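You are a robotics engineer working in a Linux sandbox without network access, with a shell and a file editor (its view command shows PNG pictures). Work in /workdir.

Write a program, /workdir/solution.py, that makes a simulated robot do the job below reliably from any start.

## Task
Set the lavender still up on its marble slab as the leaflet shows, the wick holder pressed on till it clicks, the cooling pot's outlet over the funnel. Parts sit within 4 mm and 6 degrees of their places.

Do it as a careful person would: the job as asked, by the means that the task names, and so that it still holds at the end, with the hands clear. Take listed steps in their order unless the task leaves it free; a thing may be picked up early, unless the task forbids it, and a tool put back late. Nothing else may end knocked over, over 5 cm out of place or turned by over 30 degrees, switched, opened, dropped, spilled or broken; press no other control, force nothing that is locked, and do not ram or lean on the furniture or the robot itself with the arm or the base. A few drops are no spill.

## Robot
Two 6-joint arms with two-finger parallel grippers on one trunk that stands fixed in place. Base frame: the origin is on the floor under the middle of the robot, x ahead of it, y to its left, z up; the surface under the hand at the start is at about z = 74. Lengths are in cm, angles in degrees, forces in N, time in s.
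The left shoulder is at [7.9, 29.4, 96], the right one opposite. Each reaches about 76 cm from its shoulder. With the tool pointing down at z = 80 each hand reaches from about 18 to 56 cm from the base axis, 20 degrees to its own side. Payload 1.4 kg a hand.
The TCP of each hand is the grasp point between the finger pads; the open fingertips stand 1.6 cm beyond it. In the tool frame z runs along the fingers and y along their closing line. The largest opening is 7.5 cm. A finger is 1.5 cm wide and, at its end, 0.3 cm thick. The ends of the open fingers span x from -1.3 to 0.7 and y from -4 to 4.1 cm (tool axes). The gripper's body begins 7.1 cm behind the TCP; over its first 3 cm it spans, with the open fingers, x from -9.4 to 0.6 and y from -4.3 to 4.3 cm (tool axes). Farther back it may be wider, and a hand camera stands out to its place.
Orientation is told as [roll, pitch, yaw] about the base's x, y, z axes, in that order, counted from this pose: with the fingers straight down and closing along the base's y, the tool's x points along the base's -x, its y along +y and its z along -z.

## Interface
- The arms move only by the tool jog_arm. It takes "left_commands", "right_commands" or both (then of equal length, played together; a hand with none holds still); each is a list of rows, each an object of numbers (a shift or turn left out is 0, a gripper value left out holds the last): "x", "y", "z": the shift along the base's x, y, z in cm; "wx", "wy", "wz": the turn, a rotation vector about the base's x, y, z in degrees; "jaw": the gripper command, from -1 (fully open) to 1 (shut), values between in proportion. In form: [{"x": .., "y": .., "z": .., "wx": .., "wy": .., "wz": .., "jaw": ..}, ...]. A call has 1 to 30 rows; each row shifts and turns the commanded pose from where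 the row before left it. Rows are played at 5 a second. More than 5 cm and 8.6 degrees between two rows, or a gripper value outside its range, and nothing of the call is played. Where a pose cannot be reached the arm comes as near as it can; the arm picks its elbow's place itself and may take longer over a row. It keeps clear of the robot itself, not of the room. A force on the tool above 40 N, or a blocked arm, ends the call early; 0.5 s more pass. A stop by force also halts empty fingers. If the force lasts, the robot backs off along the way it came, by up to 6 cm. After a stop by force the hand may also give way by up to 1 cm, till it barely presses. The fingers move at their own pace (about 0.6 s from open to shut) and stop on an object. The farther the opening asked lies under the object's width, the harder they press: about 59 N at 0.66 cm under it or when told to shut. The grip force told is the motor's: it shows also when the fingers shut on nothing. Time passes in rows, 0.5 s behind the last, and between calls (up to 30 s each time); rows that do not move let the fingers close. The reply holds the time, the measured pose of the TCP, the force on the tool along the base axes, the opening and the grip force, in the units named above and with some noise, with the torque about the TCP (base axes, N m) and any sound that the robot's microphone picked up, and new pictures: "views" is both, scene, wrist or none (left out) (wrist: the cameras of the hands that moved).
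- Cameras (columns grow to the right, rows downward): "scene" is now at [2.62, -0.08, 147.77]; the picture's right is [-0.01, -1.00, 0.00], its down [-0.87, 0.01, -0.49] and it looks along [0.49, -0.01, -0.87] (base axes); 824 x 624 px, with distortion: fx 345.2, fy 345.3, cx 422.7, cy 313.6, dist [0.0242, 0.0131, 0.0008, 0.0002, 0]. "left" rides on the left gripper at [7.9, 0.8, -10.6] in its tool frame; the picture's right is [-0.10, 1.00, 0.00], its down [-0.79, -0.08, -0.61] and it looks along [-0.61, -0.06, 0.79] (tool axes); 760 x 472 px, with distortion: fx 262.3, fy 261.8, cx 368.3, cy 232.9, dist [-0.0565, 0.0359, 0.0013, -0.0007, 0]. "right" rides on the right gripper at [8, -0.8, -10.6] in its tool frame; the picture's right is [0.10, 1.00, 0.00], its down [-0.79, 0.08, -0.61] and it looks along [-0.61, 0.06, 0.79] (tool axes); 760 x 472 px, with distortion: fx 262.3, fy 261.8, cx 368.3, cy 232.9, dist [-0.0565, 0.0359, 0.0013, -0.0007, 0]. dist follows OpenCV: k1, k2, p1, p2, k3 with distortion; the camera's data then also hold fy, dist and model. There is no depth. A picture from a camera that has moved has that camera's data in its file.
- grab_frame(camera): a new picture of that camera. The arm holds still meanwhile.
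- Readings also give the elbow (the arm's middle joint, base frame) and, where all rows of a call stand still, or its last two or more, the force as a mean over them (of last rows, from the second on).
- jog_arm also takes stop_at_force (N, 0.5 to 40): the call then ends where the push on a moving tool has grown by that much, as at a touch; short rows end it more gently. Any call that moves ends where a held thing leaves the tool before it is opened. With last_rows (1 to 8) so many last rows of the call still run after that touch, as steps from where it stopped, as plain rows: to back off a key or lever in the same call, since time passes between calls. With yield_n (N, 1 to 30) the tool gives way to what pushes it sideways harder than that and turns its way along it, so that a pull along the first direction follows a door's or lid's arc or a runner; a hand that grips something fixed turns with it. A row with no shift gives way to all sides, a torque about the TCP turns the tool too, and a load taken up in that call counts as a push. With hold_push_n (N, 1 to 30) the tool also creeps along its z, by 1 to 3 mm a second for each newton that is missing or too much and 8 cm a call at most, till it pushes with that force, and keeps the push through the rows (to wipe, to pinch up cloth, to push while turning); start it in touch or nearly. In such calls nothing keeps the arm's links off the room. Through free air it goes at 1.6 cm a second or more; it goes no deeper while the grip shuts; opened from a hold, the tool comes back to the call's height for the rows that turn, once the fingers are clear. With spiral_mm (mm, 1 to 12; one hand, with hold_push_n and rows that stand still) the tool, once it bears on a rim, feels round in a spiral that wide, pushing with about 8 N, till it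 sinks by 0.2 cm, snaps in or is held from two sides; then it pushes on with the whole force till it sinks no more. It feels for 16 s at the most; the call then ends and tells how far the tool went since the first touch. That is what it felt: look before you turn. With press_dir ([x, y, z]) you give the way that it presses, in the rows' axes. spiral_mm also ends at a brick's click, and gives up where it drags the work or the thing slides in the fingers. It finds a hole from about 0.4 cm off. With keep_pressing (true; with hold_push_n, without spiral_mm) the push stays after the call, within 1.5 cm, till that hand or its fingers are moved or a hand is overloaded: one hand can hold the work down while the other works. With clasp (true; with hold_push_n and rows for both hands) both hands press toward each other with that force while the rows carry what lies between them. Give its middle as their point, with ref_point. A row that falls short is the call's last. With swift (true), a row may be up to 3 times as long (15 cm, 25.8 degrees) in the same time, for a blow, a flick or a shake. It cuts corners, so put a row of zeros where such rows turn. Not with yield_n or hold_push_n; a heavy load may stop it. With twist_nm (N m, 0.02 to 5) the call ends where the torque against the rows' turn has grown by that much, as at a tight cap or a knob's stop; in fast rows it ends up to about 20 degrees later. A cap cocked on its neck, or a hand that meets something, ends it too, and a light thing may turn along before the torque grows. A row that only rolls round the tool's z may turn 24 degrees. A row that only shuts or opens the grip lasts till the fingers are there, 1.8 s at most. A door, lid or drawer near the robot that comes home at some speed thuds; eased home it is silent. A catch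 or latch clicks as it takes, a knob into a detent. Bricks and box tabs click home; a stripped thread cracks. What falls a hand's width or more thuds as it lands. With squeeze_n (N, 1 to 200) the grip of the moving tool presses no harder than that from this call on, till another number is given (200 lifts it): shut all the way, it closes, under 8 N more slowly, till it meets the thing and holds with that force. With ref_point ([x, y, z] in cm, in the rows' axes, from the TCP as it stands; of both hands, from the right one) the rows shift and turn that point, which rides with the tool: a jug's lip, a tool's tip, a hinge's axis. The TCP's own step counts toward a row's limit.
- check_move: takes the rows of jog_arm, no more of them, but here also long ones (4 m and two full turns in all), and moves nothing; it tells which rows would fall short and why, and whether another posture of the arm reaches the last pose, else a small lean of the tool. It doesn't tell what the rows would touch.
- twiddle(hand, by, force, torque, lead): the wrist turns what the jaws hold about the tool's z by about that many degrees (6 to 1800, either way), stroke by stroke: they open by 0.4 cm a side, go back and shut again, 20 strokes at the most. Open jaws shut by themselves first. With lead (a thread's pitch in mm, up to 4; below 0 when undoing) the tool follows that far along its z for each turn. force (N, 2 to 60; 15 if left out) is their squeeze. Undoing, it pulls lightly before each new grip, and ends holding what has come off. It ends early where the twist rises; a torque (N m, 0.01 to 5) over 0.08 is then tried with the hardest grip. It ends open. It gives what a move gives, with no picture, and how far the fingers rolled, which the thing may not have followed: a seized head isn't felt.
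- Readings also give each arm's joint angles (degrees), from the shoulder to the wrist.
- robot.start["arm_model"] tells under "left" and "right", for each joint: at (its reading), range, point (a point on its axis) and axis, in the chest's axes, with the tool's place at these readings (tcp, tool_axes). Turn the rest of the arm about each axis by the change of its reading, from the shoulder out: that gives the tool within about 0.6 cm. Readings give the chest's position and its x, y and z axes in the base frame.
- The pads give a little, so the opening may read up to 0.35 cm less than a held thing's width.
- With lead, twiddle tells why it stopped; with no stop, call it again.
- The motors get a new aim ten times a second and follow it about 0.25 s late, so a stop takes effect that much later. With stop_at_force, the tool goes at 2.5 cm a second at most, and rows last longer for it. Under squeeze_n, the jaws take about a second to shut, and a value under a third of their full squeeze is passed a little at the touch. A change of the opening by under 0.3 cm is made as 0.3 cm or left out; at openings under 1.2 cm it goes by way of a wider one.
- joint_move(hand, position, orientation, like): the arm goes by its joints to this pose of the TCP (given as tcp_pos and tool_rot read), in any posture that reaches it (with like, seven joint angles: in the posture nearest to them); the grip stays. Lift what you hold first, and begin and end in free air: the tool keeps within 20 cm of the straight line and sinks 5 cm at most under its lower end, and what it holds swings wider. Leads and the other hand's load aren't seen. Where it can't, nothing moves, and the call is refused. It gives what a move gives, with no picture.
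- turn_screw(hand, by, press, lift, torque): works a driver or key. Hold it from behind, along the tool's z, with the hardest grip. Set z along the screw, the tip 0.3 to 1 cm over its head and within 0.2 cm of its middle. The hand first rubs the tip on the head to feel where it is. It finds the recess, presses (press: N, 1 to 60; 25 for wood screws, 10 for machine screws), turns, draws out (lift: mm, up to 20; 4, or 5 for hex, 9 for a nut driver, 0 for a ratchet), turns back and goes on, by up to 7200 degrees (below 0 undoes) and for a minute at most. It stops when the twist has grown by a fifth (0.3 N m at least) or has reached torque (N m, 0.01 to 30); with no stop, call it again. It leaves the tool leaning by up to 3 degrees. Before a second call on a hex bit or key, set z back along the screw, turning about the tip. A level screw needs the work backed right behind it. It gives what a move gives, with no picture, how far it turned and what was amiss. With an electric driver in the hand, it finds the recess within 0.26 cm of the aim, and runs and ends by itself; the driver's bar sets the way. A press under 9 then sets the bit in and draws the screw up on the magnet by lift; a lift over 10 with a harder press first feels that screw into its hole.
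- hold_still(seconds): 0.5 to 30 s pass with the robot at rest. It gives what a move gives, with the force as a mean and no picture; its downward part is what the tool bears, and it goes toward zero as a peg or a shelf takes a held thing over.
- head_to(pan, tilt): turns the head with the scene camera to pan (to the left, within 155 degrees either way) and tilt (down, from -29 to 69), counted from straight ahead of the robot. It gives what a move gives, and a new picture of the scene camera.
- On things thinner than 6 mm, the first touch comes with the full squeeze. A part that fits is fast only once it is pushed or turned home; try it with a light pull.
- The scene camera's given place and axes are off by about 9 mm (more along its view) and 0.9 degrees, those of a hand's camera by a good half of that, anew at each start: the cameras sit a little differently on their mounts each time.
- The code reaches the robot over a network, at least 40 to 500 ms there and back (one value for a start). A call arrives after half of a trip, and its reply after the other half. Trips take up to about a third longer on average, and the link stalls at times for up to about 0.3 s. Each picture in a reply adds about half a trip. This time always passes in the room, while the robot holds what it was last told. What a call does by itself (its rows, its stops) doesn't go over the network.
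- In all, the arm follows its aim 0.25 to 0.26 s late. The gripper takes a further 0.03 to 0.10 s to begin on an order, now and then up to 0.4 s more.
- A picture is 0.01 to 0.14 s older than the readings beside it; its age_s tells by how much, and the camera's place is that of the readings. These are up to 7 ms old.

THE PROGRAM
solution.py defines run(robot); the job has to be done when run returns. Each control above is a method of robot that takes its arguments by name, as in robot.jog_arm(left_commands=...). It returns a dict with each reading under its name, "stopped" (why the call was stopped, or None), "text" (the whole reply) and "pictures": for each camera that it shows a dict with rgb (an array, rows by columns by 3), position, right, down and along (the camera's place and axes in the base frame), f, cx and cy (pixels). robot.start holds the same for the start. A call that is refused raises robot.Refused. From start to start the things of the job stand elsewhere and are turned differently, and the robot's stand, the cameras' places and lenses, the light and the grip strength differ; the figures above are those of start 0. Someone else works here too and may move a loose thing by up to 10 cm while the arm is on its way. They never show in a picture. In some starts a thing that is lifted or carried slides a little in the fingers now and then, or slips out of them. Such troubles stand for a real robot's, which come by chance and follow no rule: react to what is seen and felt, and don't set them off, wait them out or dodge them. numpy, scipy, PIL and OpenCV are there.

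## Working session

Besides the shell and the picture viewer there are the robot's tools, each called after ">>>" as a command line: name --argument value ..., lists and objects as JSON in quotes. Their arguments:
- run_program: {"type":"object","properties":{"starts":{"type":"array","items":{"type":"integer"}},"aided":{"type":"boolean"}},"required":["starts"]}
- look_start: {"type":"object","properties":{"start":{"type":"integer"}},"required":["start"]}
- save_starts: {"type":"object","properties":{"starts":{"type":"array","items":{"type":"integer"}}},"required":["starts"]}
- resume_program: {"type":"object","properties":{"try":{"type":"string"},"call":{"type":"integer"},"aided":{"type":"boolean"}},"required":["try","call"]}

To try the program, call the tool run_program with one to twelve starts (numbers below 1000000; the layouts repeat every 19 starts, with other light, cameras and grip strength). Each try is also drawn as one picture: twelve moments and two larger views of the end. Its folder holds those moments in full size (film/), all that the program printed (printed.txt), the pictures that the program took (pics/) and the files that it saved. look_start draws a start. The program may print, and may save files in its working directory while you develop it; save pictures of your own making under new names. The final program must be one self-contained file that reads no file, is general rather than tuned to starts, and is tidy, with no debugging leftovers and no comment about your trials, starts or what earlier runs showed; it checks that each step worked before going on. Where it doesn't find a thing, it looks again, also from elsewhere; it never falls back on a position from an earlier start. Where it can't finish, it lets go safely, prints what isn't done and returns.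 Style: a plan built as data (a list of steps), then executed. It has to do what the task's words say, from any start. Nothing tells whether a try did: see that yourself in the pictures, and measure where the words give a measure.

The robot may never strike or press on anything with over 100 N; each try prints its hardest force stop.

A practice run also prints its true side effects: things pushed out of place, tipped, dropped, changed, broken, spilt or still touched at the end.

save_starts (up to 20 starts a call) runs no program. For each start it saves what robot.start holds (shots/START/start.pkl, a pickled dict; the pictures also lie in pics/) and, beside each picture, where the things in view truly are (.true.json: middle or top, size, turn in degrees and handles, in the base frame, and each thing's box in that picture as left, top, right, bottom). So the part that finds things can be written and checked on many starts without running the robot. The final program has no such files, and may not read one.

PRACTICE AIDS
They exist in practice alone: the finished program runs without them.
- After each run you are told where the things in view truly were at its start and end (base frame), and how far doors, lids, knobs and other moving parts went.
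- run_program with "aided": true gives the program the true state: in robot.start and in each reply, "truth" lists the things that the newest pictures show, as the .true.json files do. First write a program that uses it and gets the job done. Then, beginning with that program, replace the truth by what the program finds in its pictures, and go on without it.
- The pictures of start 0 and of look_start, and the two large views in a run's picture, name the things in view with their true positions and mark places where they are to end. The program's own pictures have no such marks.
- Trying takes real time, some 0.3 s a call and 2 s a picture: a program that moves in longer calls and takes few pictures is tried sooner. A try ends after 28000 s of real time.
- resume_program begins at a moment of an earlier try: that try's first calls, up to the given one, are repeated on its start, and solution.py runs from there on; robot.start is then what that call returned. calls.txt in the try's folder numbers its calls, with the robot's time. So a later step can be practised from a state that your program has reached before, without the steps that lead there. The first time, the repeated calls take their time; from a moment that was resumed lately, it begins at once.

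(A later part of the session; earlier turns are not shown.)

```bash
cd /workdir/dev && cat src/50_belief.py src/55_scene.py src/60_control.py
```

```text
# ------------------------------------------------------------------------------------- belief

def spreads(shift, turn):
    """A covariance from deviations in cm and degrees, each given for all three axes or for each."""
    return np.diag(np.r_[np.broadcast_to(shift, 3), np.radians(np.broadcast_to(turn, 3))] ** 2)


# An arm's errors: joint offsets, flex under its weight, backlash, base shift, and the slack that is left.
OFFSETS, FLEX, BACKLASH, BASE, SLACK = slice(0, 6), slice(6, 12), slice(12, 18), slice(18, 21), slice(21, 27)
SLACK_SPREAD = spreads(0.1, 0.18)
ARM_SPREAD = block_diag(np.diag(np.r_[[2.2] * 6, 0.01, 0.15, 0.15, 0.4, 0.4, 0.4, [0.12] * 6, 0.2, 0.2, 0.3] ** 2),
                        SLACK_SPREAD)


class Belief:
    """A Kalman filter over the errors of both arms and the poses of cameras and things.

    A camera or thing either stands in the room or rides with a hand; its pose and its errors
    are then kept in that hand's tool frame.
    """

    def __init__(self):
        self.covariance, self.slots = np.zeros((0, 0)), {}
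        self.errors, self.postures, self.frames, self.carriers = {}, {}, {}, {}
        for hand in SIDES:
            self.errors[hand] = np.zeros(len(ARM_SPREAD))
            self.postures[hand] = STRAIGHT_AHEAD, np.zeros(6)
            self.open(hand, ARM_SPREAD)
            self.put(hand + " camera", MOUNTS[hand], spreads((0.35, 0.35, 0.45), 0.35), hand)

    def open(self, name, spread):
        """Starts the errors of something afresh."""
        if name not in self.slots:
            self.slots[name] = slice(len(self.covariance), len(self.covariance) + len(spread))
            self.covariance = np.pad(self.covariance, (0, len(spread)))
        slot = self.slots[name]
        self.covariance[slot], self.covariance[:, slot] = 0, 0
        self.covariance[slot, slot] = spread

    def put(self, name, frame, spread, carrier=None):
        self.frames[name], self.carriers[name] = frame, carrier
        self.open(name, spread)

    def doubt(self, name, spread):
        self.covariance[self.slots[name], self.slots[name]] += spread

    def moved(self, hand, joints, sense):
        """Takes a new reading of an arm; its slack is forgotten as the posture changes."""
        kept = np.exp(-norm(joints - self.postures[hand][0]) / 25)
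        self.postures[hand] = joints, sense
        slot = np.arange(len(self.covariance))[self.slots[hand]][SLACK]
        self.errors[hand][SLACK] *= kept
        self.covariance[slot] *= kept
        self.covariance[:, slot] *= kept
        self.covariance[np.ix_(slot, slot)] += (1 - kept ** 2) * SLACK_SPREAD

    def bias(self, hand, joints):
        """By how much the joints truly stand off their readings."""
        errors = self.errors[hand]
        return errors[OFFSETS] + errors[FLEX] * LINKAGES[hand].weight_moments(joints)

    def tool(self, hand, joints):
        """The true pose of a tool at these readings."""
        errors, sense = self.errors[hand], self.postures[hand][1]
        tool = LINKAGES[hand].tool(joints + self.bias(hand, joints) + errors[BACKLASH] * sense)
        return nudged(tool, errors[SLACK] + np.r_[errors[BASE], 0, 0, 0])

    def posture(self, hand, tool):
        """The readings at which a tool truly has this pose; NaN where there are none."""
        linkage = LINKAGES[hand]
        joints = linkage.solve(tool) - self.bias(hand, self.postures[hand][0])
        for _ in range(3):
            if np.isfinite(joints).all():
                joints = joints + np.linalg.solve(linkage.jacobian(joints + self.bias(hand, joints), tool[:3, 3]),
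                                                  motion_between(self.tool(hand, joints), tool))
        return joints

    def locate(self, name):
        """The pose of something in the room, and how it depends on the filter's errors."""
        slopes = np.zeros((6, len(self.covariance)))
        if name in SIDES:
            (joints, sense), linkage = self.postures[name], LINKAGES[name]
            tool = self.tool(name, joints)
            turning = linkage.jacobian(joints + self.bias(name, joints), tool[:3, 3])
            slopes[:, self.slots[name]] = np.c_[turning, turning * linkage.weight_moments(joints), turning * sense,
                                                np.eye(6, 3), np.eye(6)]
            return tool, slopes
        base = np.eye(4)
        if self.carriers[name]:
            base, slopes = self.locate(self.carriers[name])
            slopes = carried(base[:3, :3] @ self.frames[name][:3, 3]) @ slopes
        slopes[:, self.slots[name]] = block_diag(base[:3, :3], base[:3, :3])
        return base @ self.frames[name], slopes

    def frame(self, name):
        return self.locate(name)[0]

    def against(self, name, other):
        """The pose of something, and how the errors move it as seen from something else."""
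        (frame, slopes), (base, base_slopes) = self.locate(name), self.locate(other)
        return frame, slopes - carried(frame[:3, 3] - base[:3, 3]) @ base_slopes

    def hand_over(self, name, carrier):
        """Lets a thing ride with a hand from now on, or stand in the room."""
        frame, slopes = self.against(name, carrier) if carrier else self.locate(name)
        back = np.linalg.inv(self.frame(carrier)) if carrier else np.eye(4)
        change = np.eye(len(self.covariance))
        change[self.slots[name]] = block_diag(back[:3, :3], back[:3, :3]) @ slopes
        self.covariance = change @ self.covariance @ change.T
        self.frames[name], self.carriers[name] = back @ frame, carrier

    def learn(self, slopes, information, vector):
        """Takes in evidence, in information form, about the quantities slopes @ errors."""
        shared = self.covariance @ slopes.T
        gain = shared @ np.linalg.inv(np.eye(len(slopes)) + information @ slopes @ shared)
        self.covariance -= gain @ information @ shared.T
        self.covariance = (self.covariance + self.covariance.T) / 2
        correction = gain @ vector
        for name, slot in self.slots.items():
            if name in SIDES:
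                self.errors[name] += correction[slot]
            else:
                self.frames[name] = nudged(self.frames[name], correction[slot])

    def tie(self, name, other, frame, spread):
        """Takes in that a thing has this pose and is fixed to another, within a spread."""
        now, slopes = self.against(name, other) if other else self.locate(name)
        information = np.linalg.inv(spread)
        self.learn(slopes, information, information @ motion_between(now, frame))


class Scene(Belief):
    """The belief, fed with pictures."""

    def __init__(self):
        super().__init__()
        self.openings = dict.fromkeys(SIDES, WIDEST)
        self.things, self.unsure = [], {}

    @property
    def missing(self):
        return [name for name in KIT if name not in self.things]

    def placed(self, *left_out):
        """The known things with their poses, as obstacles or as what blocks a view."""
        return [(KIT[name], self.frame(name)) for name in self.things if name not in left_out]

    def arm_spheres(self, hand):
        joints = self.postures[hand][0]
        return LINKAGES[hand].spheres(joints + self.bias(hand, joints), self.openings[hand])

    def view(self, camera, picture):
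        """A picture with its camera's likely pose, and with the robot's own body masked."""
        view = View(picture)
        view.eye = self.frame(camera)
        for hand in SIDES:
            if camera == hand + " camera":
                view.mask_fingers(self.frame(hand), self.openings[hand])
            else:
                view.mask_spheres(*self.arm_spheres(hand))
        return view

    def take(self, found, name, camera):
        frame, slopes = self.against(name, camera)
        self.learn(slopes, *found.evidence(frame))

    def see_fingers(self, hand, picture):
        camera, view = hand + " camera", View(picture)
        view.eye = self.frame(camera)
        view.tones = np.minimum(view.tones, np.percentile(view.tones[380:470, 300:440], 60) + 0.14)
        tool, slopes = self.against(hand, camera)
        found = fit(view, Fingers, tool, slopes @ self.covariance @ slopes.T)
        if found and found.quality > 0.4:
            self.take(found, hand, camera)
        return found

    def add(self, name, frame):
        """Notes a part that was found on the table."""
        turn = (3, 3, 8) if lean(frame) > 1 else (0.1, 0.1, 4 if KIT[name].period else 0.1)
        self.put(name, frame, spreads((1.5, 1.5, 0.03 * turn[0] + 0.03), turn))
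        self.things.append(name)
        if name in FINS:
            self.unsure[name] = 0.0

    def lose(self, name):
        """Forgets a thing that is no longer where it was."""
        self.carriers[name] = None
        self.unsure.pop(name, None)
        self.things = [other for other in self.things if other != name]

    def slip(self, name, sink, shift, swing, tilt):
        """The spread of a held part's pose: it may sink and shift, swing about the closing line and tilt."""
        spread, up = spreads(shift, (tilt, swing, tilt)), self.frame(self.carriers[name])[2, :3]
        spread[:3, :3] += sink ** 2 * np.outer(up, up)
        lever = carried(self.frames[name][:3, 3] - PAD)
        return lever @ spread @ lever.T

    def try_fit(self, view, camera, name, doubt=np.zeros((6, 6))):
        """Fits one thing to a view; `doubt` widens the spread of its pose for this fit."""
        view.eye = self.frame(camera)
        frame, slopes = self.against(name, camera)
        own = slopes[:, self.slots[name]]
        spread = slopes @ self.covariance @ slopes.T + own @ doubt @ own.T
        return fit(view, KIT[name], frame, spread, self.placed(name))

    def presence(self, name, found):
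        """How plainly a thing shows where it was fitted, by its edges and its colours."""
        return found.quality + 0.4 * paint_score(found.outline.view, KIT[name], found.frame, 2, self.placed(name)).max()

    def check_yaws(self, view):
        """Turns nearly round parts to the yaw that the plainest view so far has shown."""
        for name, plainest in list(self.unsure.items()):
            frame, plain = turned_right(view, name, self.frame(name))
            turn = wrapped(heading(frame[:3, 0]) - heading(self.frame(name)[:3, 0]), KIT[name].period)
            if plain > plainest + 0.02 and abs(turn) > 10:
                self.frames[name] = frame
                self.doubt(name, spreads(0, (0, 0, 5)))
            self.unsure[name] = max(plain, plainest)
            if plain > 0.25:
                del self.unsure[name]

    def see(self, view, camera, main=None, mishap=None):
        """Fits all things in a view, the plainest first and the `main` one last, and returns their fits.

        A mishap may have upset the main thing within that spread; this is believed only if it fits far better.
        """
        fits = {}
        sizes = {name: KIT[name].radius / norm(apply(self.frame(name), KIT[name].middle)[0] - view.eye[:3, 3])
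                 for name in self.things if name != "leaflet"}
        for name in sorted(sizes, key=lambda name: (name == main, -sizes[name])):
            if sizes[name] * view.focal[0] < 7 and camera != "head":
                continue
            found = self.try_fit(view, camera, name)
            if found and name == main and mishap is not None:
                upset = self.try_fit(view, camera, name, mishap)
                if upset and upset.quality > max(1.6 * found.quality, 0.25):
                    self.doubt(name, mishap)
                    found = upset
            if found:
                fits[name] = found
                if found.quality > (0.22 if name == main else 0.3) and found.surprise < 30:
                    self.take(found, name, camera)
        view.eye = self.frame(camera)
        self.check_yaws(view)
        return fits


# -------------------------------------------------------------------------------- arm control

# Degrees by which each joint trails its command, and how that grows with the N m that it bears.
FRICTION_LAG = np.array([0.365, 0.4, 0.6, 1.05, 1.01, 0.79])
LAG_PER_MOMENT = np.array([0, 0.135, 0.079, 0.13, 0, 0])
SAG_PER_MOMENT = np.array([0, -0.029, -0.04, -0.025, 0, 0])
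STICTION = np.array([0.12, 0.17, 0.22, 0.11, 0.14, 0.11])
STIFFNESS = np.radians([80, 80, 80, 10, 10, 10])
JITTER = np.array([0.125, 0.096, 0.165, 0.112, 0.177, 0.104])
COMMAND_NOISE = spreads(0.07, 0.13)
ROW_KEYS = ("x", "y", "z", "wx", "wy", "wz")


class Arm:
    """Drives one arm to joint readings, leading each joint by the lag of its friction and its load."""

    def __init__(self, robot, scene, hand):
        self.robot, self.scene, self.hand, self.linkage = robot, scene, hand, LINKAGES[hand]
        self.sense, self.lag, self.clicked = np.zeros(6), FRICTION_LAG, False
        self.read(robot.start)
        self.command = self.joints
        self.bear(0)

    @property
    def tool(self):
        return self.scene.frame(self.hand)

    def bear(self, load, point=PAD, doubt=0.0):
        """Sets the weight in N that hangs on a point of the tool; below 0, the tool presses down.

        While there is doubt about it, it is learned from how far the moves fall short.
        """
        self.load, self.load_point, self.load_variance = load, point, doubt ** 2

    def give(self, joints):
        """The degrees by which each joint has to be led for each newton of load."""
        point = apply(self.linkage.tool(joints), self.load_point)[0]
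        return np.degrees(self.linkage.jacobian(joints, point)[2]) / 100 / STIFFNESS

    def read(self, reply):
        axes = Rotation.from_euler("xyz", reply[self.hand + "_tool_rot"], degrees=True).as_matrix()
        self.joints = self.linkage.solve(pose(reply[self.hand + "_tcp_pos"], axes @ POINTING_DOWN))
        self.reply, self.opening = reply, reply[self.hand + "_gripper_width"]
        self.clicked |= any(sound in str(reply.get("heard")) for sound in ("snap", "click"))
        self.scene.moved(self.hand, self.joints, self.sense)
        self.scene.openings[self.hand] = self.opening

    def jog(self, rows, **options):
        self.read(self.robot.jog_arm(**{self.hand + "_commands": rows}, **options))
        if self.reply["stopped"]:
            self.command = self.joints
            raise Trouble(self.reply["stopped"])
        if "out of reach" in self.reply["text"]:
            reply = self.reply
            self.catch_up()
            self.reply = reply

    def catch_up(self):
        """Gives the last command anew: a row that falls short changes it, and so does a stop of either arm."""
        tool = self.linkage.tool(self.command)
        turn = Rotation.from_matrix(tool[:3, :3] @ POINTING_DOWN).as_euler("xyz", degrees=True)
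        with suppress(self.robot.Refused):
            self.read(self.robot.joint_move(hand=self.hand, position=tool[:3, 3].tolist(), orientation=turn.tolist(),
                                            like=np.insert(self.command, 2, 0).tolist()))

    def set_opening(self, opening, **options):
        self.jog([{"jaw": jaw_for(opening)}], **options)

    def lead(self, posture, moving=True):
        """The command that brings the joints to a posture."""
        moments, bent = self.linkage.weight_moments(posture), self.load * self.give(posture)
        lag = self.lag + LAG_PER_MOMENT * abs(moments - bent * STIFFNESS)
        lead = SAG_PER_MOMENT * moments + bent + self.sense * lag * np.where(moving, 1, 0.25)
        return np.clip(posture + lead, JOINT_LOW, JOINT_HIGH)

    def play(self, commands, opening=None, look=False):
        """Plays one row for each command, comes to rest and, if asked, takes a picture."""
        tools, rows = self.linkage.tool(np.array([self.command, *commands])), []
        for start, end in zip(tools, tools[1:]):
            motion = motion_between(start, end) * np.repeat([1, np.degrees(1)], 3)
            count = int(max(norm(motion[:3]) / 4.9, norm(motion[3:]) / 8.4)) + 1
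            rows += [dict(zip(ROW_KEYS, map(float, motion / count))) for _ in range(count)]
        rows += [{"z": 0.0}] * (1 + look)
        if opening is not None:
            rows[0]["jaw"] = jaw_for(opening)
        self.command = commands[-1]
        for begin in range(0, len(rows), 30):
            self.jog(rows[begin:begin + 30], **({"views": "wrist"} if look and begin + 30 >= len(rows) else {}))

    def push(self, posture, force, point):
        """Presses straight down with a point of the tool, on what it rests on in that posture."""
        self.bear(-force, point)
        self.play(np.linspace(self.command, self.lead(posture), 4)[1:])

    def follow(self, postures, **options):
        """Goes through postures, one a row, and learns the load from how far the joints fall short."""
        moving = abs(postures - self.joints).max(0) > 0.04
        commands, last = [], self.joints
        for posture in postures:
            self.sense = np.clip(self.sense + (posture - last) / 0.05, -1, 1)
            commands.append(self.lead(posture, moving))
            last = posture
        self.play(commands, **options)
        give = self.give(last)
        gain = self.load_variance * give * moving * (abs(self.sense) == 1) / (2 * JITTER) ** 2
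        self.load += gain @ (last - self.joints) / (1 + gain @ give)
        self.load_variance /= 1 + gain @ give

    def travel(self, waypoints, speed, **options):
        """Goes through postures in free air, easing into and out of each, and learns the joints' lag."""
        postures = []
        for start, end in zip(waypoints, waypoints[1:]):
            tools = self.linkage.tool(np.linspace(start, end, 9))
            turn = Rotation.from_matrix(tools[1:, :3, :3] @ tools[:-1, :3, :3].swapaxes(1, 2)).magnitude()
            steps = np.maximum(norm(np.diff(tools[:, :3, 3], axis=0)) / 4.4, np.degrees(turn) / 7.6)
            along = np.r_[0, np.cumsum(np.maximum(steps, abs(end - start).max() / 80) + 1e-9)] / speed
            strides = np.r_[0.5, np.ones(max(int(np.ceil(along[-1] - 1.4)), 0)), 0.65, 0.25]
            shares = np.interp(np.cumsum(strides) / strides.sum() * along[-1], along, np.linspace(0, 1, 9))
            postures += list(start + shares[:, None] * (end - start))
        self.follow(np.array(postures), **options)
        self.lag = self.lag + 0.12 * (abs(end - start) > 2) * np.clip((end - self.joints) * self.sense, -0.5, 0.5)

    def posture(self, tool):
        joints = self.scene.posture(self.hand, tool)
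        if joint_room(joints) < 0:
            raise Trouble(f"out of the {self.hand} arm's reach")
        return joints

    def glide(self, *tools, stride=1.3, **options):
        """Moves the tool along straight lines through poses, `stride` cm a row at most."""
        postures, start = [], self.linkage.tool(self.joints)
        for tool in tools:
            motion = motion_between(start, self.linkage.tool(self.posture(tool)))
            count = int(max(norm(motion[:3]) / stride, np.degrees(norm(motion[3:])) / 5)) + 1
            postures += [self.linkage.solve(nudged(start, motion * (k + 1) / count)) for k in range(count)]
            start = nudged(start, motion)
        postures.insert(-1, 0.7 * postures[-1] + 0.3 * ([self.joints] + postures)[-2])
        self.follow(np.array(postures), **options)

    def trim(self, tool, point, weights, tolerance, tries=4):
        """Brings a point that rides with the tool to its goal, moving as few joints as will do.

        Each joint that moves adds its own jitter. Returns the weighted error that is left.
        """
        for attempt in range(tries + 1):
            now = self.tool @ pose(point)
            error = motion_between(now, tool @ pose(point)) * weights
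            if norm(error) < tolerance or attempt == tries:
                break
            used = np.array(list(product((0, 1), repeat=6)))
            slopes = self.linkage.jacobian(self.joints, now[:3, 3]) * weights[:, None] * used[:, None]
            steps = np.linalg.pinv(slopes) @ error * used
            inverse = np.linalg.inv(self.linkage.jacobian(self.joints, self.tool[:3, 3]))
            noise = np.diag(JITTER ** 2) + inverse @ COMMAND_NOISE @ inverse.T
            risk = norm(error - np.einsum("nab,nb->na", slopes, steps)) ** 2 + np.einsum("nab,bc,nac->n", slopes, noise, slopes)
            risk += (0.012 * norm(steps) ** 2) ** 2
            if risk.argmin() == 0:
                break
            step = steps[risk.argmin()]
            step -= self.scene.errors[self.hand][BACKLASH] * (np.sign(step) - self.sense) * (step != 0)
            self.follow(self.joints + np.array([[0.6], [1]]) * (step + STICTION * np.sign(step)))
        return norm(error)


def jaw_for(opening):
    return float(np.clip(1 - 2 * opening / WIDEST, -1, 1))
```

```bash
cd /workdir/dev && cat src/70_plan.py src/72_grips.py logger.py fake.py
```

```text
# ----------------------------------------------------------------------------------- planning

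FAR = 4.0
TRAVEL_GAP = 2.6
PACE = np.array([0.2, 0.2, 0.16, 0.13, 0.13, 0.13])
TRUNK = Part("black", [Block("black", (-12, -42, 70), (13, 42, 91)), Block("black", (-6, -7, 91), (7, 7, 155))])
PARKED = {hand: LINKAGES[hand].solve(pose((25, 48 * side, 100), aim(40.0 * side, 0.0))) for hand, side in SIDES.items()}
OTHER = {"left": "right", "right": "left"}


class Room:
    """What one arm has to keep clear of, with the opening and the load that it has."""

    def __init__(self, scene, hand, things, opening, load=np.zeros((0, 3)), other_posture=None):
        self.linkage, self.things, self.opening, self.load = LINKAGES[hand], things, opening, load
        self.bias = scene.bias(hand, scene.postures[hand][0])
        other = LINKAGES[OTHER[hand]]
        centres, radii = other.spheres(PARKED[OTHER[hand]] if other_posture is None else other_posture, WIDEST)
        self.other_arm = [(centre, radius + 2) for centre, radius in zip(centres, radii) if radius > 3]

    def gaps(self, joints):
        """The spheres' centres at these readings, and how far each is from touching anything."""
        centres, radii = self.linkage.spheres(joints + self.bias, self.opening, self.load)
        points, size = centres.reshape(-1, 3), np.tile(radii, len(joints))
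        gap = np.minimum(points[:, 2] - TABLE - size, FAR)
        for part, frame in self.things:
            near = norm(points - apply(frame, part.middle)) < part.radius + size + FAR
            if near.any():
                gap[near] = np.minimum(gap[near], part.distance(local(frame, points[near])) - size[near])
        for centre, radius in self.other_arm:
            gap = np.minimum(gap, norm(points - centre) - radius - size)
        gap = gap.reshape(centres.shape[:2])
        count = len(radii) - self.linkage.limb_count
        hand = centres[:, :count]
        own = [TRUNK.distance(hand.reshape(-1, 3)).reshape(-1, count)]
        own += [norm(hand - centres[:, k, None]) - radii[k] + 1 for k in range(count, count + 8)]
        gap[:, :count] = np.minimum(gap[:, :count], np.min(own, axis=0) - radii[:count])
        return centres, gap

    def awkwardness(self, tools, lifts, care=1.0):
        """How ill the arm is placed at tool poses and above them; infinite where it can't be there."""
        joints = self.linkage.solve(raised(tools[..., None, :, :], np.array(lifts))) - self.bias
        spare, bend = joint_room(joints).min(-1), joints[..., 2].min(-1) - JOINT_LOW[2]
        cost = np.where(spare > 2.5 * care, 3 * np.exp(-abs(spare) / 9) + 4 * np.exp(-abs(bend) / 14), np.inf)
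        within = np.isfinite(cost)
        if within.any():
            gaps = self.gaps(joints[within].reshape(-1, 6))[1].reshape(within.sum(), len(lifts), -1).min(1)
            fingers, rest = np.split(gaps, [2 * len(self.linkage.finger)], axis=1)
            blocked = (fingers.min(1) < 0.08 * care) | (rest.min(1) < 0.4 * care)
            cramped = 0.1 * np.exp(-abs(fingers) / 0.4).sum(1) + 5 * np.exp(-abs(rest.min(1)) / 1.1)
            cost[within] += np.where(blocked, np.inf, cramped)
        return cost

    def route(self, start, goal, random):
        """Waypoints from one posture to another by a lazily checked road map, and a safe speed."""
        ends = np.array([start, goal])
        end_centres, end_gaps = self.gaps(ends)

        def clear(postures):
            centres, gap = self.gaps(postures)
            away = norm(centres[:, None] - end_centres)
            return (gap >= np.minimum((end_gaps - 0.25 + 0.1 * margin * away).min(1), margin)).all(1)

        def passable(a, b):
            return clear(np.linspace(a, b, int(abs(b - a) @ PACE * 2) + 3)[1:-1]).all()

        margin = TRAVEL_GAP
        if passable(start, goal):
            return ends, 1.0
        lifts = self.linkage.solve(raised(self.linkage.tool(ends)[:, None], np.array([3, 6, 10, 15, 21, 28])))
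        for count, spread, margin in ((50, 0.6, TRAVEL_GAP), (160, 1.0, 1.9), (300, 1.5, 1.2)):
            strays = start + random.uniform(-0.1, 1.1, (count, 1)) * (goal - start)
            strays += spread * random.normal((0, -12, -5, 8, 0, 0), (14, 18, 20, 22, 14, 20), (count, 6))
            nodes = np.vstack([lifts.reshape(-1, 6), strays])
            nodes = nodes[joint_room(nodes) > 2]
            nodes = np.vstack([ends, nodes[clear(nodes)]])
            cost, checked = norm((nodes[:, None] - nodes) * PACE) + 1.0, set()
            cost[0, 1] = cost[1, 0] = np.inf
            for _ in range(120):
                length, before = dijkstra(cost, indices=0, return_predecessors=True)
                if np.isinf(length[1]):
                    break
                path = [1]
                while path[0] != 0:
                    path.insert(0, before[path[0]])
                for a, b in zip(path, path[1:]):
                    if (a, b) not in checked and not passable(nodes[a], nodes[b]):
                        cost[a, b] = cost[b, a] = np.inf
                        break
                    checked.add((a, b))
                else:
                    return nodes[path], margin / TRAVEL_GAP
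        raise Trouble("no free way for the arm")


EASY = 3.2


@dataclass
class Transfer:
    """One way to take a part to a seat: the hand, its grip, and the tool's pose in the part's frame."""
    cost: float
    step: Step
    hand: str = ""
    grip: Grip = None
    tool: np.ndarray = None

    @property
    def rise(self):
        """How far the hand goes straight up from the part to be clear of it."""
        return max(KIT[self.step.part].height - self.grip.tips + 2.2, 4.5)

    @property
    def lifts(self):
        """The heights above the seat at which the arm has to have room."""
        return 0, 1.5, max(self.step.approach, self.rise)


def seat(scene, step):
    """The pose that a part has when it sits in its seat."""
    if not step.onto:
        return standing(step.seat, step.turn)
    at = apply(scene.frame(step.onto), np.array(step.seat))[0]
    if step.also:
        span = (apply(scene.frame(step.also), KIT[step.also].height * UP)[0] - at) * (1, 1, 0)
        return standing(at + (span - unit(span) * KIT[step.part].feet[1, 0]) / 2, heading(span))
    base = scene.frame("pipe rest" if step.onto == "pipe rest" else "slab")
    return standing(at, heading(base[:3, 0]) + step.turn)


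@cache
def strangeness(part, hand, grip):
    """A cost for each tool pose of a grip: for its lean, and if its camera would miss the part's tip."""
    cost = ((180 - lean(grip.tools)) / 50) ** 2 + 2.0 * grip.meagre
    for index in np.ndindex(cost.shape) if part.tip else ():
        eye, tip = grip.tools[index] @ MOUNTS[hand], np.array([part.tip], float)
        right, down, along = local(eye, tip)[0]
        in_view = abs(right) < 1.2 * along and -0.78 * along < down < 0.33 * along
        cost[index] += 1.5 * (not in_view or part.shapes[0].hides(tip, eye[:3, 3])[0])
    return cost


def best_transfer(scene, step, start):
    """The least awkward way to take a part from a pose to its seat in one go."""
    part, goal, others = KIT[step.part], seat(scene, step), scene.placed(step.part)
    turns, ways = range(0, len(AZIMUTHS), max(part.period // 10, 1)), []
    for hand, grip in product(SIDES, part.grips):
        way = Transfer(np.inf, step, hand, grip)
        cost = Room(scene, hand, others + [(part, start)], grip.opening).awkwardness(start @ grip.tools, (0, 1.5, way.rise))
        if np.isfinite(cost).any():
            giving = Room(scene, hand, others + [(part, goal)], grip.opening).awkwardness(goal @ grip.tools, way.lifts)
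            cost += np.min([np.roll(giving, k, axis=1) for k in turns], axis=0) + strangeness(part, hand, grip)
        ways.append(replace(way, cost=cost.min(), tool=grip.tools.reshape(-1, 4, 4)[cost.argmin()]))
    return min(ways, key=lambda way: way.cost)


def stopovers(scene, name, random):
    """Places where a part can be put down to be gripped anew."""
    if name == "pipe":
        stops = [replace(PIPE_AT_REST, turn=turn) for turn in PIPE_TURNS]
    else:
        stops = [Step(name, "", (x, y, TABLE), 0.3, turn=turn)
                 for x, y, turn in random.uniform((33, -35, 0), (58, 35, 360), (200, 3))]
    for stop in stops:
        skin = apply(seat(scene, stop), KIT[name].skin)
        if all(other.distance(local(frame, skin)).min() > 2.5 for other, frame in scene.placed(name, stop.onto)):
            yield stop


def next_transfer(scene, step, random):
    """Straight to the seat where that is easy, else to the best stopover on the way."""
    start = scene.frame(step.part)
    best = best_transfer(scene, step, start)
    lowest = best.cost
    for stop in islice(stopovers(scene, step.part, random), 10):
        if lowest < EASY:
            break
        leg = best_transfer(scene, stop, start)
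        if leg.cost + 0.7 < lowest:
            cost = max(leg.cost, best_transfer(scene, step, seat(scene, stop)).cost) + 0.7
            if cost < lowest:
                best, lowest = leg, cost
    if np.isinf(lowest):
        raise Trouble(f"no arm can take the {step.part} to its place")
    return best


class Landing:
    """The way of a held part down into a seat, at the yaw that suits the arm best as the part now hangs."""

    def __init__(self, arm, transfer):
        self.arm, self.scene, self.transfer, self.step = arm, arm.scene, transfer, transfer.step
        self.name, self.part = self.step.part, KIT[self.step.part]
        turns = standing((0, 0, 0), np.arange(0, 360.0, self.part.period or 5))
        tools = seat(self.scene, self.step) @ turns @ np.linalg.inv(self.scene.frames[self.name])
        room = Room(self.scene, arm.hand, self.scene.placed(self.name), transfer.grip.opening)
        costs = room.awkwardness(tools, transfer.lifts, care=0.3)
        self.cost, self.turn, self.aside = costs.min(), turns[costs.argmin()], (0, 0, 0)

    @property
    def goal(self):
        return seat(self.scene, self.step) @ pose(self.aside) @ self.turn

    @property
    def height(self):
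        """How far the part's highest foot is above its seat."""
        return (apply(self.scene.frame(self.name), self.part.feet) - apply(self.goal, self.part.feet))[:, 2].max()

    def tool(self, lift):
        return raised(self.goal, lift) @ np.linalg.inv(self.scene.frames[self.name])

    def trim(self, lift, tolerance, tries):
        feet = apply(self.scene.frames[self.name], self.part.feet)
        weights = np.r_[1, 1, 0.45, np.array([3, 3, 3 if self.part.period else 0.5]) + norm(feet[-1] - feet[0]) / 3]
        self.arm.trim(self.tool(lift), feet.mean(0), weights, tolerance, tries)
"""dev wrapper: runs still.run and logs"""
import sys,os,time,pickle,copy,traceback,cv2,numpy as np
import still as S
from lay import NAMES
def run(robot):
    t0=time.time(); f=open('log.pkl','wb'); st={'truth':{}, 'n':0,'step':'','pic':None}
    def put(*e): pickle.dump(e,f); f.flush()
    def truth(r):
        T={NAMES[t['name']]:t for t in r.get('truth',None) or [] if t['name'] in NAMES}; st['truth']=T; return T
    class Spy:
        Refused=robot.Refused; start=robot.start
        def __getattr__(s,name):
            def call(**k):
                r=getattr(robot,name)(**k); st['n']+=1; st['time']=r.get('time')
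                put('call',st['n'],st['step'],name,k,{a:b for a,b in r.items() if a not in('pictures','truth')},truth(r) if r.get('pictures') else None,time.time()-t0,sys._getframe(1).f_code.co_name,stack()); return r
            return call
    def stack(): return '/'.join(x.name for x in traceback.extract_stack() if x.filename.endswith('still.py') and x.name not in('run','jog','follow','play'))
    view,see,nt=S.Scene.view,S.Scene.see,S.next_transfer
    def view2(s,camera,picture): st['pic']=picture; return view(s,camera,picture)
    def see2(s,v,camera,doubts=None,*a,**k):
        before=pickle.dumps(s); fits=see(s,v,camera,doubts,*a,**k); p=dict(st['pic']); p['rgb']=cv2.imencode('.png',p['rgb'])[1]
        put('see',st['n'],st['step'],camera,p,before,doubts,{n:(x.quality,x.surprise,x.outline.share) for n,x in fits.items()},{n:s.frame(n) for n in list(s.frames)+list(S.SIDES)},st['truth'],stack()); return fits
    def nt2(scene,step,*a,**k):
        st['step']=step.part; t=nt(scene,step,*a,**k); put('plan',st['n'],step.part,t); return t
    S.Scene.view,S.Scene.see,S.next_transfer=view2,see2,nt2
    fo=S.Arm.follow
    def fo2(a,postures,**k):
        q0,l0,lag=a.joints,a.load,a.lag; fo(a,postures,**k); put('follow',st['n'],st['step'],dict(h=a.hand,q0=q0,goal=postures[-1],q=a.joints,cmd=a.command,sense=a.sense,load0=l0,load=a.load,give=a.give(a.joints),lag=lag,stack=stack()))
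    S.Arm.follow=fo2
    def pr(*a): put('print',st['n'],st['step'],' '.join(map(str,a))); print(f'[{st["n"]}]',*a)
    S.print=pr
    try: S.run(Spy())
    except Exception: print(traceback.format_exc())
    print('calls',st['n'],'sim',st.get('time'),'real',round(time.time()-t0))
"""offline stand-in: friction model, mocked vision"""
from feas import *
import feas, time, traceback
PIC={k:{a:b for a,b in p.items()} for k,p in pickle.load(open('../shots/0/start.pkl','rb'))['pictures'].items()}
class Fake:
    class Refused(Exception): pass
    def __init__(s,seed):
        s.rng=r=np.random.default_rng(seed); s.W=frames(L[seed%19]); st=pickle.load(open(f'../shots/{seed%19}/start.pkl','rb'))
        s.q={h:np.delete(st[h+'_joint angles'],2) for h in SIDES}; s.cmd={h:LINKAGES[h].tool(s.q[h]) for h in SIDES}; s.off={h:np.clip(r.normal(0,1.8,6),-4,4) for h in SIDES}
        s.mount={h:nudged(MOUNTS[h],r.normal(0,[.3]*3+[.003]*3)) for h in SIDES}; s.w={h:7.5 for h in SIDES}; s.held={h:None for h in SIDES}; s.t=0; s.pics=0; s.calls=0; s.low=(9,''); s.notes=[]; s.drops=list(r.choice([p.part for p in PLAN],int(os.environ.get('DROPS',0)),replace=False))
        s.head=View(PIC['scene']).eye; s.true_head=nudged(s.head,r.normal(0,[.5]*3+[.008]*3)); s.start=s.reply(SIDES)
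    def tool(s,h): return LINKAGES[h].tool(s.q[h]+s.off[h])
    def reply(s,cams=()):
        s.calls+=1; s.t+=.7; R={'stopped':None,'text':'','time':s.t,'pictures':{}}
        for h in SIDES:
            T=LINKAGES[h].tool(s.q[h]); R[h+'_tcp_pos']=T[:3,3].round(2); R[h+'_tool_rot']=Rotation.from_matrix(T[:3,:3]@POINTING_DOWN).as_euler('xyz',degrees=True).round(1); R[h+'_gripper_width']=s.w[h]
            if s.held[h]: s.W[s.held[h][0]]=s.tool(h)@s.held[h][1]
        for c in cams: s.pics+=1; R['pictures'][c]=dict(PIC[c],true=(s.true_head if c=='scene' else s.tool(c)@s.mount[c],dict(s.W),None if c=='scene' else s.tool(c)))
        return R
    def head_to(s,pan,tilt): return s.reply(['scene'])
    def hold_still(s,seconds): return s.reply()
    def joint_move(s,hand,position,orientation,like):
        s.cmd[hand]=pose(position,Rotation.from_euler('xyz',orientation,degrees=True).as_matrix()@POINTING_DOWN); return s.reply()
    def jog_arm(s,left_commands=None,right_commands=None,views=None,hold_push_n=None,**k):
        h='left' if left_commands else 'right'; rows=left_commands or right_commands; assert 1<=len(rows)<=30; lk=LINKAGES[h]; M=lk.weight_moments(s.q[h]); jit=s.rng.normal(0,JITTER); path=[]
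        for r in rows:
            m=np.array([r.get(a,0) for a in ROW_KEYS]); assert norm(m[:3])<=5 and norm(m[3:])<=8.6; s.cmd[h]=nudged(s.cmd[h],m*np.repeat([1,np.pi/180],3)); c=lk.solve(s.cmd[h]); M=lk.weight_moments(c); c=c-SAG_PER_MOMENT*M; band=FRICTION_LAG+LAG_PER_MOMENT*abs(M)+jit; s.t+=.2
            if s.held[h] and np.isfinite(c).all(): c=c-KIT[s.held[h][0]].weight*np.degrees(lk.jacobian(c,apply(s.tool(h)@s.held[h][1],KIT[s.held[h][0]].middle)[0])[2])/100/STIFFNESS
            assert np.isfinite(c).all()
            s.q[h]=np.clip(s.q[h],c-band,c+band); path.append(s.q[h]+s.off[h])
            if 'jaw' in r: s.jaw(h,(1-r['jaw'])*3.75)
            if s.held[h] and s.held[h][0] in s.drops and (s.tool(h)@s.held[h][1])[2,3]>s.W[s.held[h][0]][2,3]+3:
                n=s.held[h][0]; s.drops.remove(n); s.held[h]=None; s.w[h]=0; s.cmd={a:LINKAGES[a].tool(s.q[a]) for a in SIDES}
                if KIT[n].topples:
                    for _ in range(50):
                        F=standing(np.r_[s.W[n][:2,3]+s.rng.normal(0,1.5,2),74],s.rng.uniform(0,360))@KIT[n].resting(KIT[n].topples)
                        if all(KIT[m].distance(local(G,apply(F,KIT[n].skin))).min()>0 for m,G in s.W.items() if m!=n): s.W[n]=F; break
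                R=s.reply(); R['stopped']='left the tool'; return R
        hd=s.held[h]; sc=S.Scene(); room=Room(sc,h,[(KIT[n],F) for n,F in s.W.items() if not(hd and n==hd[0])],s.w[h],other_posture=s.q[OTHER[h]]); g=room.gaps(np.array(path))[1]
        if g.min()<s.low[0]: s.low=(round(g.min(),2),np.unravel_index(g.argmin(),g.shape)[1].item(),s.now)
        if hold_push_n and hd: s.q[h]=lk.solve(raised(s.tool(h),s.W['burner'][2,3]+2.4-(s.tool(h)@hd[1])[2,3]))-s.off[h]; R=s.reply([h] if views else ()); R['text']='sound: a click'; return R
        return s.reply([h] if views else ())
    def jaw(s,h,w):
        T=s.tool(h); s.t+=.5
        if w<.1 and not s.held[h]:
            for n,F in s.W.items():
                for g in KIT[n].grips:
                    p=local(F,apply(T,PAD+[0,-g.beside,0]))[0]
                    if norm(p[:2])<.6 and abs(p[2]-g.tips-.8)<.9:
                        rel=np.linalg.inv(T)@F; rel[1,3]-=local(T,apply(F,np.array([0,0,p[2]])))[0,1]+g.beside; s.held[h]=(n,rel); s.w[h]=g.width-.1; return
        if s.held[h]:
            if w<s.w[h]: return
            n=s.held[h][0]; F=T@s.held[h][1]; s.held[h]=None; z=74; e=None
            for st in PLAN+[PIPE_AT_REST]:
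                a=apply(s.W[st.onto],np.array(st.seat))[0]
                if st.part==n and norm(a-F[:3,3])<1.5: z=a[2]; e=F[:3,3]-a
            if e is None or norm(e[:2])>.2 or abs(e[2])>.3: s.notes.append(f'{n}:{e if e is None else e.round(2)}')
            s.W[n]=standing((*F[:2,3],z),heading(F[:3,0]))
        s.w[h]=w
    now=''
class MockView(View):
    def __init__(s,p):
        s.true=p.get('true'); s.rgb=p['rgb']; s.dist=np.array(p['dist'],float); s.focal=np.array([p['f'],p['fy']]); s.centre=np.array([p['cx'],p['cy']])
        s.eye=pose(p['position'],Rotation.from_matrix(np.array([p['right'],p['down'],p['along']]).T).as_matrix()); s.tones=np.ones((472,760,1),np.float32); s.free=np.pad(np.ones(np.subtract(s.rgb.shape[:2],6),np.uint8),3)
def mock_fit(view,part,expected,spread,others=()):
    eye,W,tool=view.true; F=tool if part is Fingers else W[next(n for n in KIT if KIT[n] is part)]; F=view.eye@np.linalg.inv(eye)@F
    if part is not Fingers and not part.period: F=F@standing((0,0,0),heading(local(F,expected[:3,1][None]+F[:3,3])[0])-90)
    o=Outline(view,part,expected,others)
    if not o.enough: return None
    J=o.drawn(expected)[2]; info=(J.T*o.weights*.5)@J; K=np.linalg.inv(spread+np.diag(np.repeat([.02,.002],3)**2)); z=motion_between(expected,F)
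    d=np.linalg.solve(info+K,info@z+J.T@(np.sqrt(o.weights*.5)*np.random.normal(0,.7,len(J)))); su=d@K@d
    return Fit(nudged(expected,d),info,K@d,.55 if su<40 else .1,su,o)
def mock_survey(view,names,known,fallen=()):
    eye,W,_=view.true; out={}
    for n in names:
        F=W[n]; m=apply(F,KIT[n].mark); p=view.pixels(apply(view.eye@np.linalg.inv(eye),m)); out[n]=pose(view.meeting(p,m[0,2])[0]-m[0])@F
    return out
def mock_push(a,posture,force,point): a.bear(-force,point); a.clicked|=force>10
S.Arm.push=mock_push
S.View=MockView; S.fit=mock_fit; S.survey=mock_survey; S.turned_right=lambda v,n,f:(f,.3); S.Scene.presence=lambda s,n,f:f.quality
def one(seed):
    R=Fake(seed); t0=time.time(); out=[]; nt=S.next_transfer
    def spy(scene,step,*a,**k):
        R.now=step.part; t=nt(scene,step,*a,**k); out.append(f'{step.part[:2]}{"" if t.step==step else "*"}{t.hand[0]}{np.degrees(np.arccos(-t.tool[2,2])):.0f}'+(f'({t.cost:.0f})' if t.cost>3.5 else '')); return t
    S.next_transfer=spy; S.print=lambda *a:out.append('['+' '.join(map(str,a))+']')
    try: S.run(R)
    except Exception: out.append(traceback.format_exc())
    S.next_transfer=nt
    return f'{seed} '+' '.join(out)+f' | sim {R.t:.0f} calls {R.calls} pics {R.pics} cpu {time.time()-t0:.0f} low {R.low} {R.notes}'
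if __name__=='__main__':
    with Pool(2) as p:
        for r in p.imap(one,[int(a) for a in sys.argv[1:]]): print(r,flush=True)
```

```bash
cd /workdir/dev && diff -r src_v2 src; cat t14.py held.py lg.py
```

```text
diff -r src_v2/20_arm.py src/20_arm.py
9a10
> FINGERTIP = np.array([(0.7, 0, 1.85), (-0.55, 0, 1.85)])
24,25c25,26
<     for z in (1.45, 0.95, 0.3, -0.5, -1.4, -2.4, -3.5, -4.7, -6.0):
<         radius = np.interp(z, (-6.0, -4.1, -1.3, 1.5), (1.5, 1.05, 0.42, 0.15))
---
>     for z in (1.65, 1.05, 0.3, -0.5, -1.4, -2.4, -3.5, -4.7, -6.0):
>         radius = np.interp(z, (-6.0, -4.1, -1.3, 1.5), (1.5, 1.05, 0.42, 0.17))
diff -r src_v2/30_kit.py src/30_kit.py
13c13,14
<     A pinch on a wall lies `beside` the part's axis by the wall's radius.
---
>     A pinch on a wall lies `beside` the part's axis by the wall's radius. A `meagre` grip
>     catches only the top of the band and is used where no other can be reached.
19a21
>     meagre: bool = False
28,30c30,31
<         azimuths, pitches = np.meshgrid(AZIMUTHS, PITCHES[PITCHES <= self.steepest])
<         axes, tilt = aim(azimuths, pitches), np.radians(pitches)
<         height = self.tips + 0.68 * np.cos(tilt) + np.maximum(0.68 * np.sin(tilt), -0.32 * np.sin(tilt))
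---
>         axes = aim(*np.meshgrid(AZIMUTHS, PITCHES[PITCHES <= self.steepest]))
>         height = self.tips - (axes[..., 2, :] @ (FINGERTIP - PAD).T).min(-1)
48c49
<     ], [Grip(4.4, 1.05)], weight=0.7, topples=90),
---
>     ], [Grip(4.4, 1.0), Grip(4.4, 1.3, meagre=True)], weight=0.7, topples=90),
53c54
<     ], [Grip(2.1, 0.35)], weight=0.1, topples=90),
---
>     ], [Grip(2.1, 0.2), Grip(2.1, 0.55, meagre=True)], weight=0.1, topples=90),
58c59
<     ], wall_grips(0.5, 4.4, 4.03), weight=1.5, period=90),
---
>     ], wall_grips(0.5, 4.1, 4.03), weight=1.5, period=90),
63c64
<     ], [Grip(5.85, 5.95)], weight=2.3),
---
>     ], [Grip(5.85, 5.8)], weight=2.3),
67c68
<     ], [Grip(5.8, 3.7)], weight=0.7, topples=90),
---
>     ], [Grip(5.8, 3.4)], weight=0.7, topples=90),
71c72
<     ], [Grip(1.3, 4.7)], weight=0.4, topples=90),
---
>     ], [Grip(1.3, 4.4)], weight=0.4, topples=90),
76c77
<     ], [Grip(2.32, 5.25)], weight=1.0),
---
>     ], [Grip(2.32, 5.1)], weight=1.0),
80c81
<     ], [Grip(2.0, 3.75, squeeze=22)], weight=0.5, topples=90),
---
>     ], [Grip(2.0, 3.55, squeeze=22)], weight=0.5, topples=90),
84c85
<     ], [Grip(3.6, 1.7, squeeze=22)], weight=0.1, topples=56),
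---
>     ], [Grip(3.6, 1.4, squeeze=22), Grip(3.6, 2.0, squeeze=22, meagre=True)], weight=0.1, topples=56),
88c89
<     ], [Grip(5.6, 5.4)], weight=0.95, topples=90),
---
>     ], [Grip(5.6, 5.1)], weight=0.95, topples=90),
93c94
<     ], wall_grips(0.45, 5.7, 3.27), weight=1.3, period=360, mark=(0, 0, 3.8), tip=(6, 0, 2.2)),
---
>     ], wall_grips(0.45, 5.4, 3.27), weight=1.3, period=360, mark=(0, 0, 3.8), tip=(6, 0, 2.2)),
100c101
<     ], [Grip(2.3, 8.6)], weight=1.1, topples=95),
---
>     ], [Grip(2.3, 8.35)], weight=1.1, topples=95),
107c108
<     ], [Grip(1.6, 7.0), Grip(1.6, 8.15)], weight=1.0, period=360, feet=[(0, 0, 4.7), (13.52, 0, 0)], tip=(14.2, 0, 3)),
---
>     ], [Grip(1.6, 6.7), Grip(1.6, 7.95)], weight=1.0, period=360, feet=[(0, 0, 4.7), (13.52, 0, 0)], tip=(14.2, 0, 3)),
111c112
<     ], [Grip(3.05, 1.0, squeeze=22)], weight=0.25, topples=42),
---
>     ], [Grip(3.05, 0.7, squeeze=22), Grip(3.05, 1.45, squeeze=22, meagre=True)], weight=0.25, topples=42),
diff -r src_v2/42_fit.py src/42_fit.py
22c22
<         flaw = 0.3 / (norm(pixels.std(0)) + 1) + 0.002
---
>         flaw = (0.3 / (norm(pixels.std(0)) + 1) + 0.002) * max(0.5 / self.quality, 1) ** 2
diff -r src_v2/55_scene.py src/55_scene.py
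93,94c93,94
<     def see(self, view, camera, doubts=None):
<         """Fits all things in a view, the plainest first, and returns their fits.
---
>     def see(self, view, camera, main=None, mishap=None):
>         """Fits all things in a view, the plainest first and the `main` one last, and returns their fits.
96c96
<         A thing in `doubts` may have shifted by that much; it is fitted last, in both ways.
---
>         A mishap may have upset the main thing within that spread; this is believed only if it fits far better.
98c98
<         doubts, fits = doubts or {}, {}
---
>         fits = {}
101c101
<         for name in sorted(sizes, key=lambda name: (name in doubts, -sizes[name])):
---
>         for name in sorted(sizes, key=lambda name: (name == main, -sizes[name])):
105,109c105,109
<             if name in doubts:
<                 shifted = self.try_fit(view, camera, name, doubts[name])
<                 if shifted and shifted.quality > 0.25 and (not found or shifted.merit > found.merit + 0.05):
<                     self.doubt(name, doubts[name])
<                     found = shifted
---
>             if found and name == main and mishap is not None:
>                 upset = self.try_fit(view, camera, name, mishap)
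>                 if upset and upset.quality > max(1.6 * found.quality, 0.25):
>                     self.doubt(name, mishap)
>                     found = upset
112c112
<                 if found.quality > (0.25 if name in doubts else 0.3) and found.surprise < 30:
---
>                 if found.quality > (0.22 if name == main else 0.3) and found.surprise < 30:
diff -r src_v2/60_control.py src/60_control.py
54a55,58
>         if "out of reach" in self.reply["text"]:
>             reply = self.reply
>             self.catch_up()
>             self.reply = reply
57c61
<         """Gives the last command anew, since a stop of either arm resets the commands of both."""
---
>         """Gives the last command anew: a row that falls short changes it, and so does a stop of either arm."""
153a158
>             risk += (0.012 * norm(steps) ** 2) ** 2
diff -r src_v2/70_plan.py src/70_plan.py
45,46c45,46
<         spare = joint_room(joints).min(-1)
<         cost = np.where(spare > 2.5 * care, 3 * np.exp(-abs(spare) / 9), np.inf)
---
>         spare, bend = joint_room(joints).min(-1), joints[..., 2].min(-1) - JOINT_LOW[2]
>         cost = np.where(spare > 2.5 * care, 3 * np.exp(-abs(spare) / 9) + 4 * np.exp(-abs(bend) / 14), np.inf)
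diff -r src_v2/72_grips.py src/72_grips.py
3c3
< EASY = 4.5
---
> EASY = 3.2
18c18
<         return max(KIT[self.step.part].height - self.grip.tips + 2.5, 4.5)
---
>         return max(KIT[self.step.part].height - self.grip.tips + 2.2, 4.5)
41c41
<     cost = ((180 - lean(grip.tools)) / 50) ** 2
---
>     cost = ((180 - lean(grip.tools)) / 50) ** 2 + 2.0 * grip.meagre
from lg import *
import still as S
from multiprocessing import Pool
def one(run):
    E=load(run); out=[]
    for e in E:
        if e[0]!='see' or not e[6] or e[2] not in e[9]: continue
        _,n,step,cam,p,before,doubts,Q,F,T,stack=e
        if 'place' not in stack and 'watch' not in stack: continue
        sc=pickle.loads(before); v=sc.view(cam,pic(e))
        for other in sc.things:
            if other!=step and other in Q and Q[other][0]>.3 and Q[other][1]<30:
                f=sc.try_fit(v,cam,other)
                if f: sc.take(f,other,cam)
        a=sc.try_fit(v,cam,step); b=sc.try_fit(v,cam,step,doubts[step])
        if not a or not b: continue
        m=motion_between(sc.frame(step),b.frame)
        out.append((run,n,step,stack.split('/')[-3],a.quality,a.surprise,b.quality,b.surprise,lean(sc.frame(step)),lean(a.frame),lean(b.frame),T[step].get('tilt'),np.degrees(norm(m[3:5])),norm(m[:3]),sc.presence(step,a),sc.presence(step,b)))
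    return out
if __name__=='__main__':
    with Pool(2) as p: R=sum(p.map(one,sys.argv[1:]),[])
    pickle.dump(R,open('t14.pkl','wb'))
    print(len(R))
    for r in R:
        if r[6]-r[4]>.03 or abs(r[8]-r[11])>2.5: print('%s %d %-8s %-6s q %.2f/%2.0f -> %.2f/%2.0f lean prior %.0f a %.0f b %.0f TRUE %d | moved %.0f deg %.2f | pres %.2f %.2f'%r)
from lg import *
for run in sys.argv[1:]:
    E=load(run); W=world_yaw(E); print('==',run); line=''; last=None
    for e in E:
        if e[0]=='see':
            _,n,step,cam,p,before,doubts,Q,F,T,stack=e
            if step not in T or step not in F or cam=='head': continue
            sc=pickle.loads(before); held=sc.carriers.get(step)
            if step!=last: print(line); line=f'{step[:6]:6}'; last=step
            st=next(s for s in PLAN if s.part==step); ref=st.onto if st.onto in T and 'place' in stack else None
            o=f' {n}{"H" if held else ""} q{Q.get(step,(0,))[0]*100:.0f} t{T[step].get("tilt")}/{lean(F[step]):.0f}'
            if ref:
                d=W@(centre(step,F[step])-centre(ref,F[ref]))-(np.array(T[step]['centre'])-T[ref]['centre']); o+=f' e{norm(d[:2])*10:.0f},{d[2]*10:.0f}'
            if held and (T[step].get('tilt',0)>2 or lean(F[step])>2.5): o+='!!'
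            line+=o+' |'
        if e[0]=='print': line+=' ['+e[3][:50]+']'
    print(line)
from kitfit import *
import glob
def load(run):
    f=open(glob.glob(f'/workdir/runs/{run}/log.pkl')[0],'rb'); E=[]
    while True:
        try: E.append(pickle.load(f))
        except Exception: return E
def pic(e):
    p=dict(e[4]); p['rgb']=cv2.imdecode(p['rgb'],1); return p
def centre(n,F):
    k=KIT[n]; c={'pot':(1.93,0,3.75),'pipe':(6.75,0,4.75),'pipe rest':(6.75,-2.5,3.24),'slab':(0,0,1)}.get(n,(0,0,k.height/2)); return apply(F,np.array(c,float))[0]
def world_yaw(E):
    """yaw of the belief's frame against the true one, from the parts at the first pick"""
    T={}
    for e in E:
        if e[0]=='see':
            T={**e[9],**T}; F=e[8]
            if e[2]=='wick holder': break
    N=[n for n in T if n in F and n not in('leaflet','burner','wick holder')]
    if len(N)<3: return np.eye(3)
    A=np.array([centre(n,F[n])[:2]@[1,1j] for n in N]); B=np.array([np.array(T[n]['centre'][:2])@[1,1j] for n in N])
    for _ in range(2):
        r=np.vdot(A-A.mean(),B-B.mean()); r/=abs(r); k=abs((A-A.mean())*r-B+B.mean())<1.5; A,B=(A[k],B[k]) if k.sum()>2 else (A,B)
    return about(UP,np.degrees(np.angle(r)))
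def show(E,lo=0,hi=9999,calls=True):
    W=world_yaw(E)
    for e in E:
        if not lo<=e[1]<=hi: continue
        if e[0]=='call' and calls:
            _,n,step,name,k,r,T,rt,_,stack=e; h=k.get('hand') or ('left' if 'left_commands' in k else 'right'); rows=k.get(h+'_commands',[])
            extra=[l for l in r['text'].split('\n') if not re.match(r'(time|left_|right_|chest|head pan|picture|left joints|right joints|stops so far)',l)]
            print(f'{n} t{r["time"]:.0f} r{rt:.0f} {stack.split("/",1)[-1]} {len(rows)}r',{a:b for a,b in k.items() if a in('hold_push_n','squeeze_n')} or '',np.array(r[h+'_tcp_pos']),'F',np.round(r[h+'_ft_force']),'w',r[h+'_gripper_width'],' '.join(extra)[:300])
        if e[0]=='see':
            _,n,step,cam,p,before,doubts,Q,F,T,stack=e; o=f'   see{n} '+' '.join(f'{a[:3]}{q*100:.0f}'+(f'/{s:.0f}' if s>6 else '') for a,(q,s,sh) in Q.items() if sh>.3 or a==step)
            st=next((s for s in PLAN if s.part==step),None)
            if st and step in T and step in F:
                ref=st.onto if st.onto in T and 'place' in stack else 'slab'
                if ref in T:
                    tr=np.array(T[step]['centre'])-T[ref]['centre']; es=W@(centre(step,F[step])-centre(ref,F[ref])); o+=f' | true-{ref[:3]} {tr} err {es-tr} tilt {T[step].get("tilt")}/{lean(F[step]):.1f}'
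            print(o)
        if e[0]=='follow' and calls and e[3]['load']!=e[3]['load0']: print(f"   load {e[3]['load']:.2f}")
        if e[0]=='plan': t=e[3]; print(f'PLAN {e[2]} onto {t.step.onto} {t.hand} cost {t.cost:.1f} pitch {np.degrees(np.arccos(-t.tool[2,2])):.0f}')
        if e[0]=='print': print('PRINT',e[3])
if __name__=='__main__':
    show(load(sys.argv[1]),*[int(a) for a in sys.argv[2:]])
```

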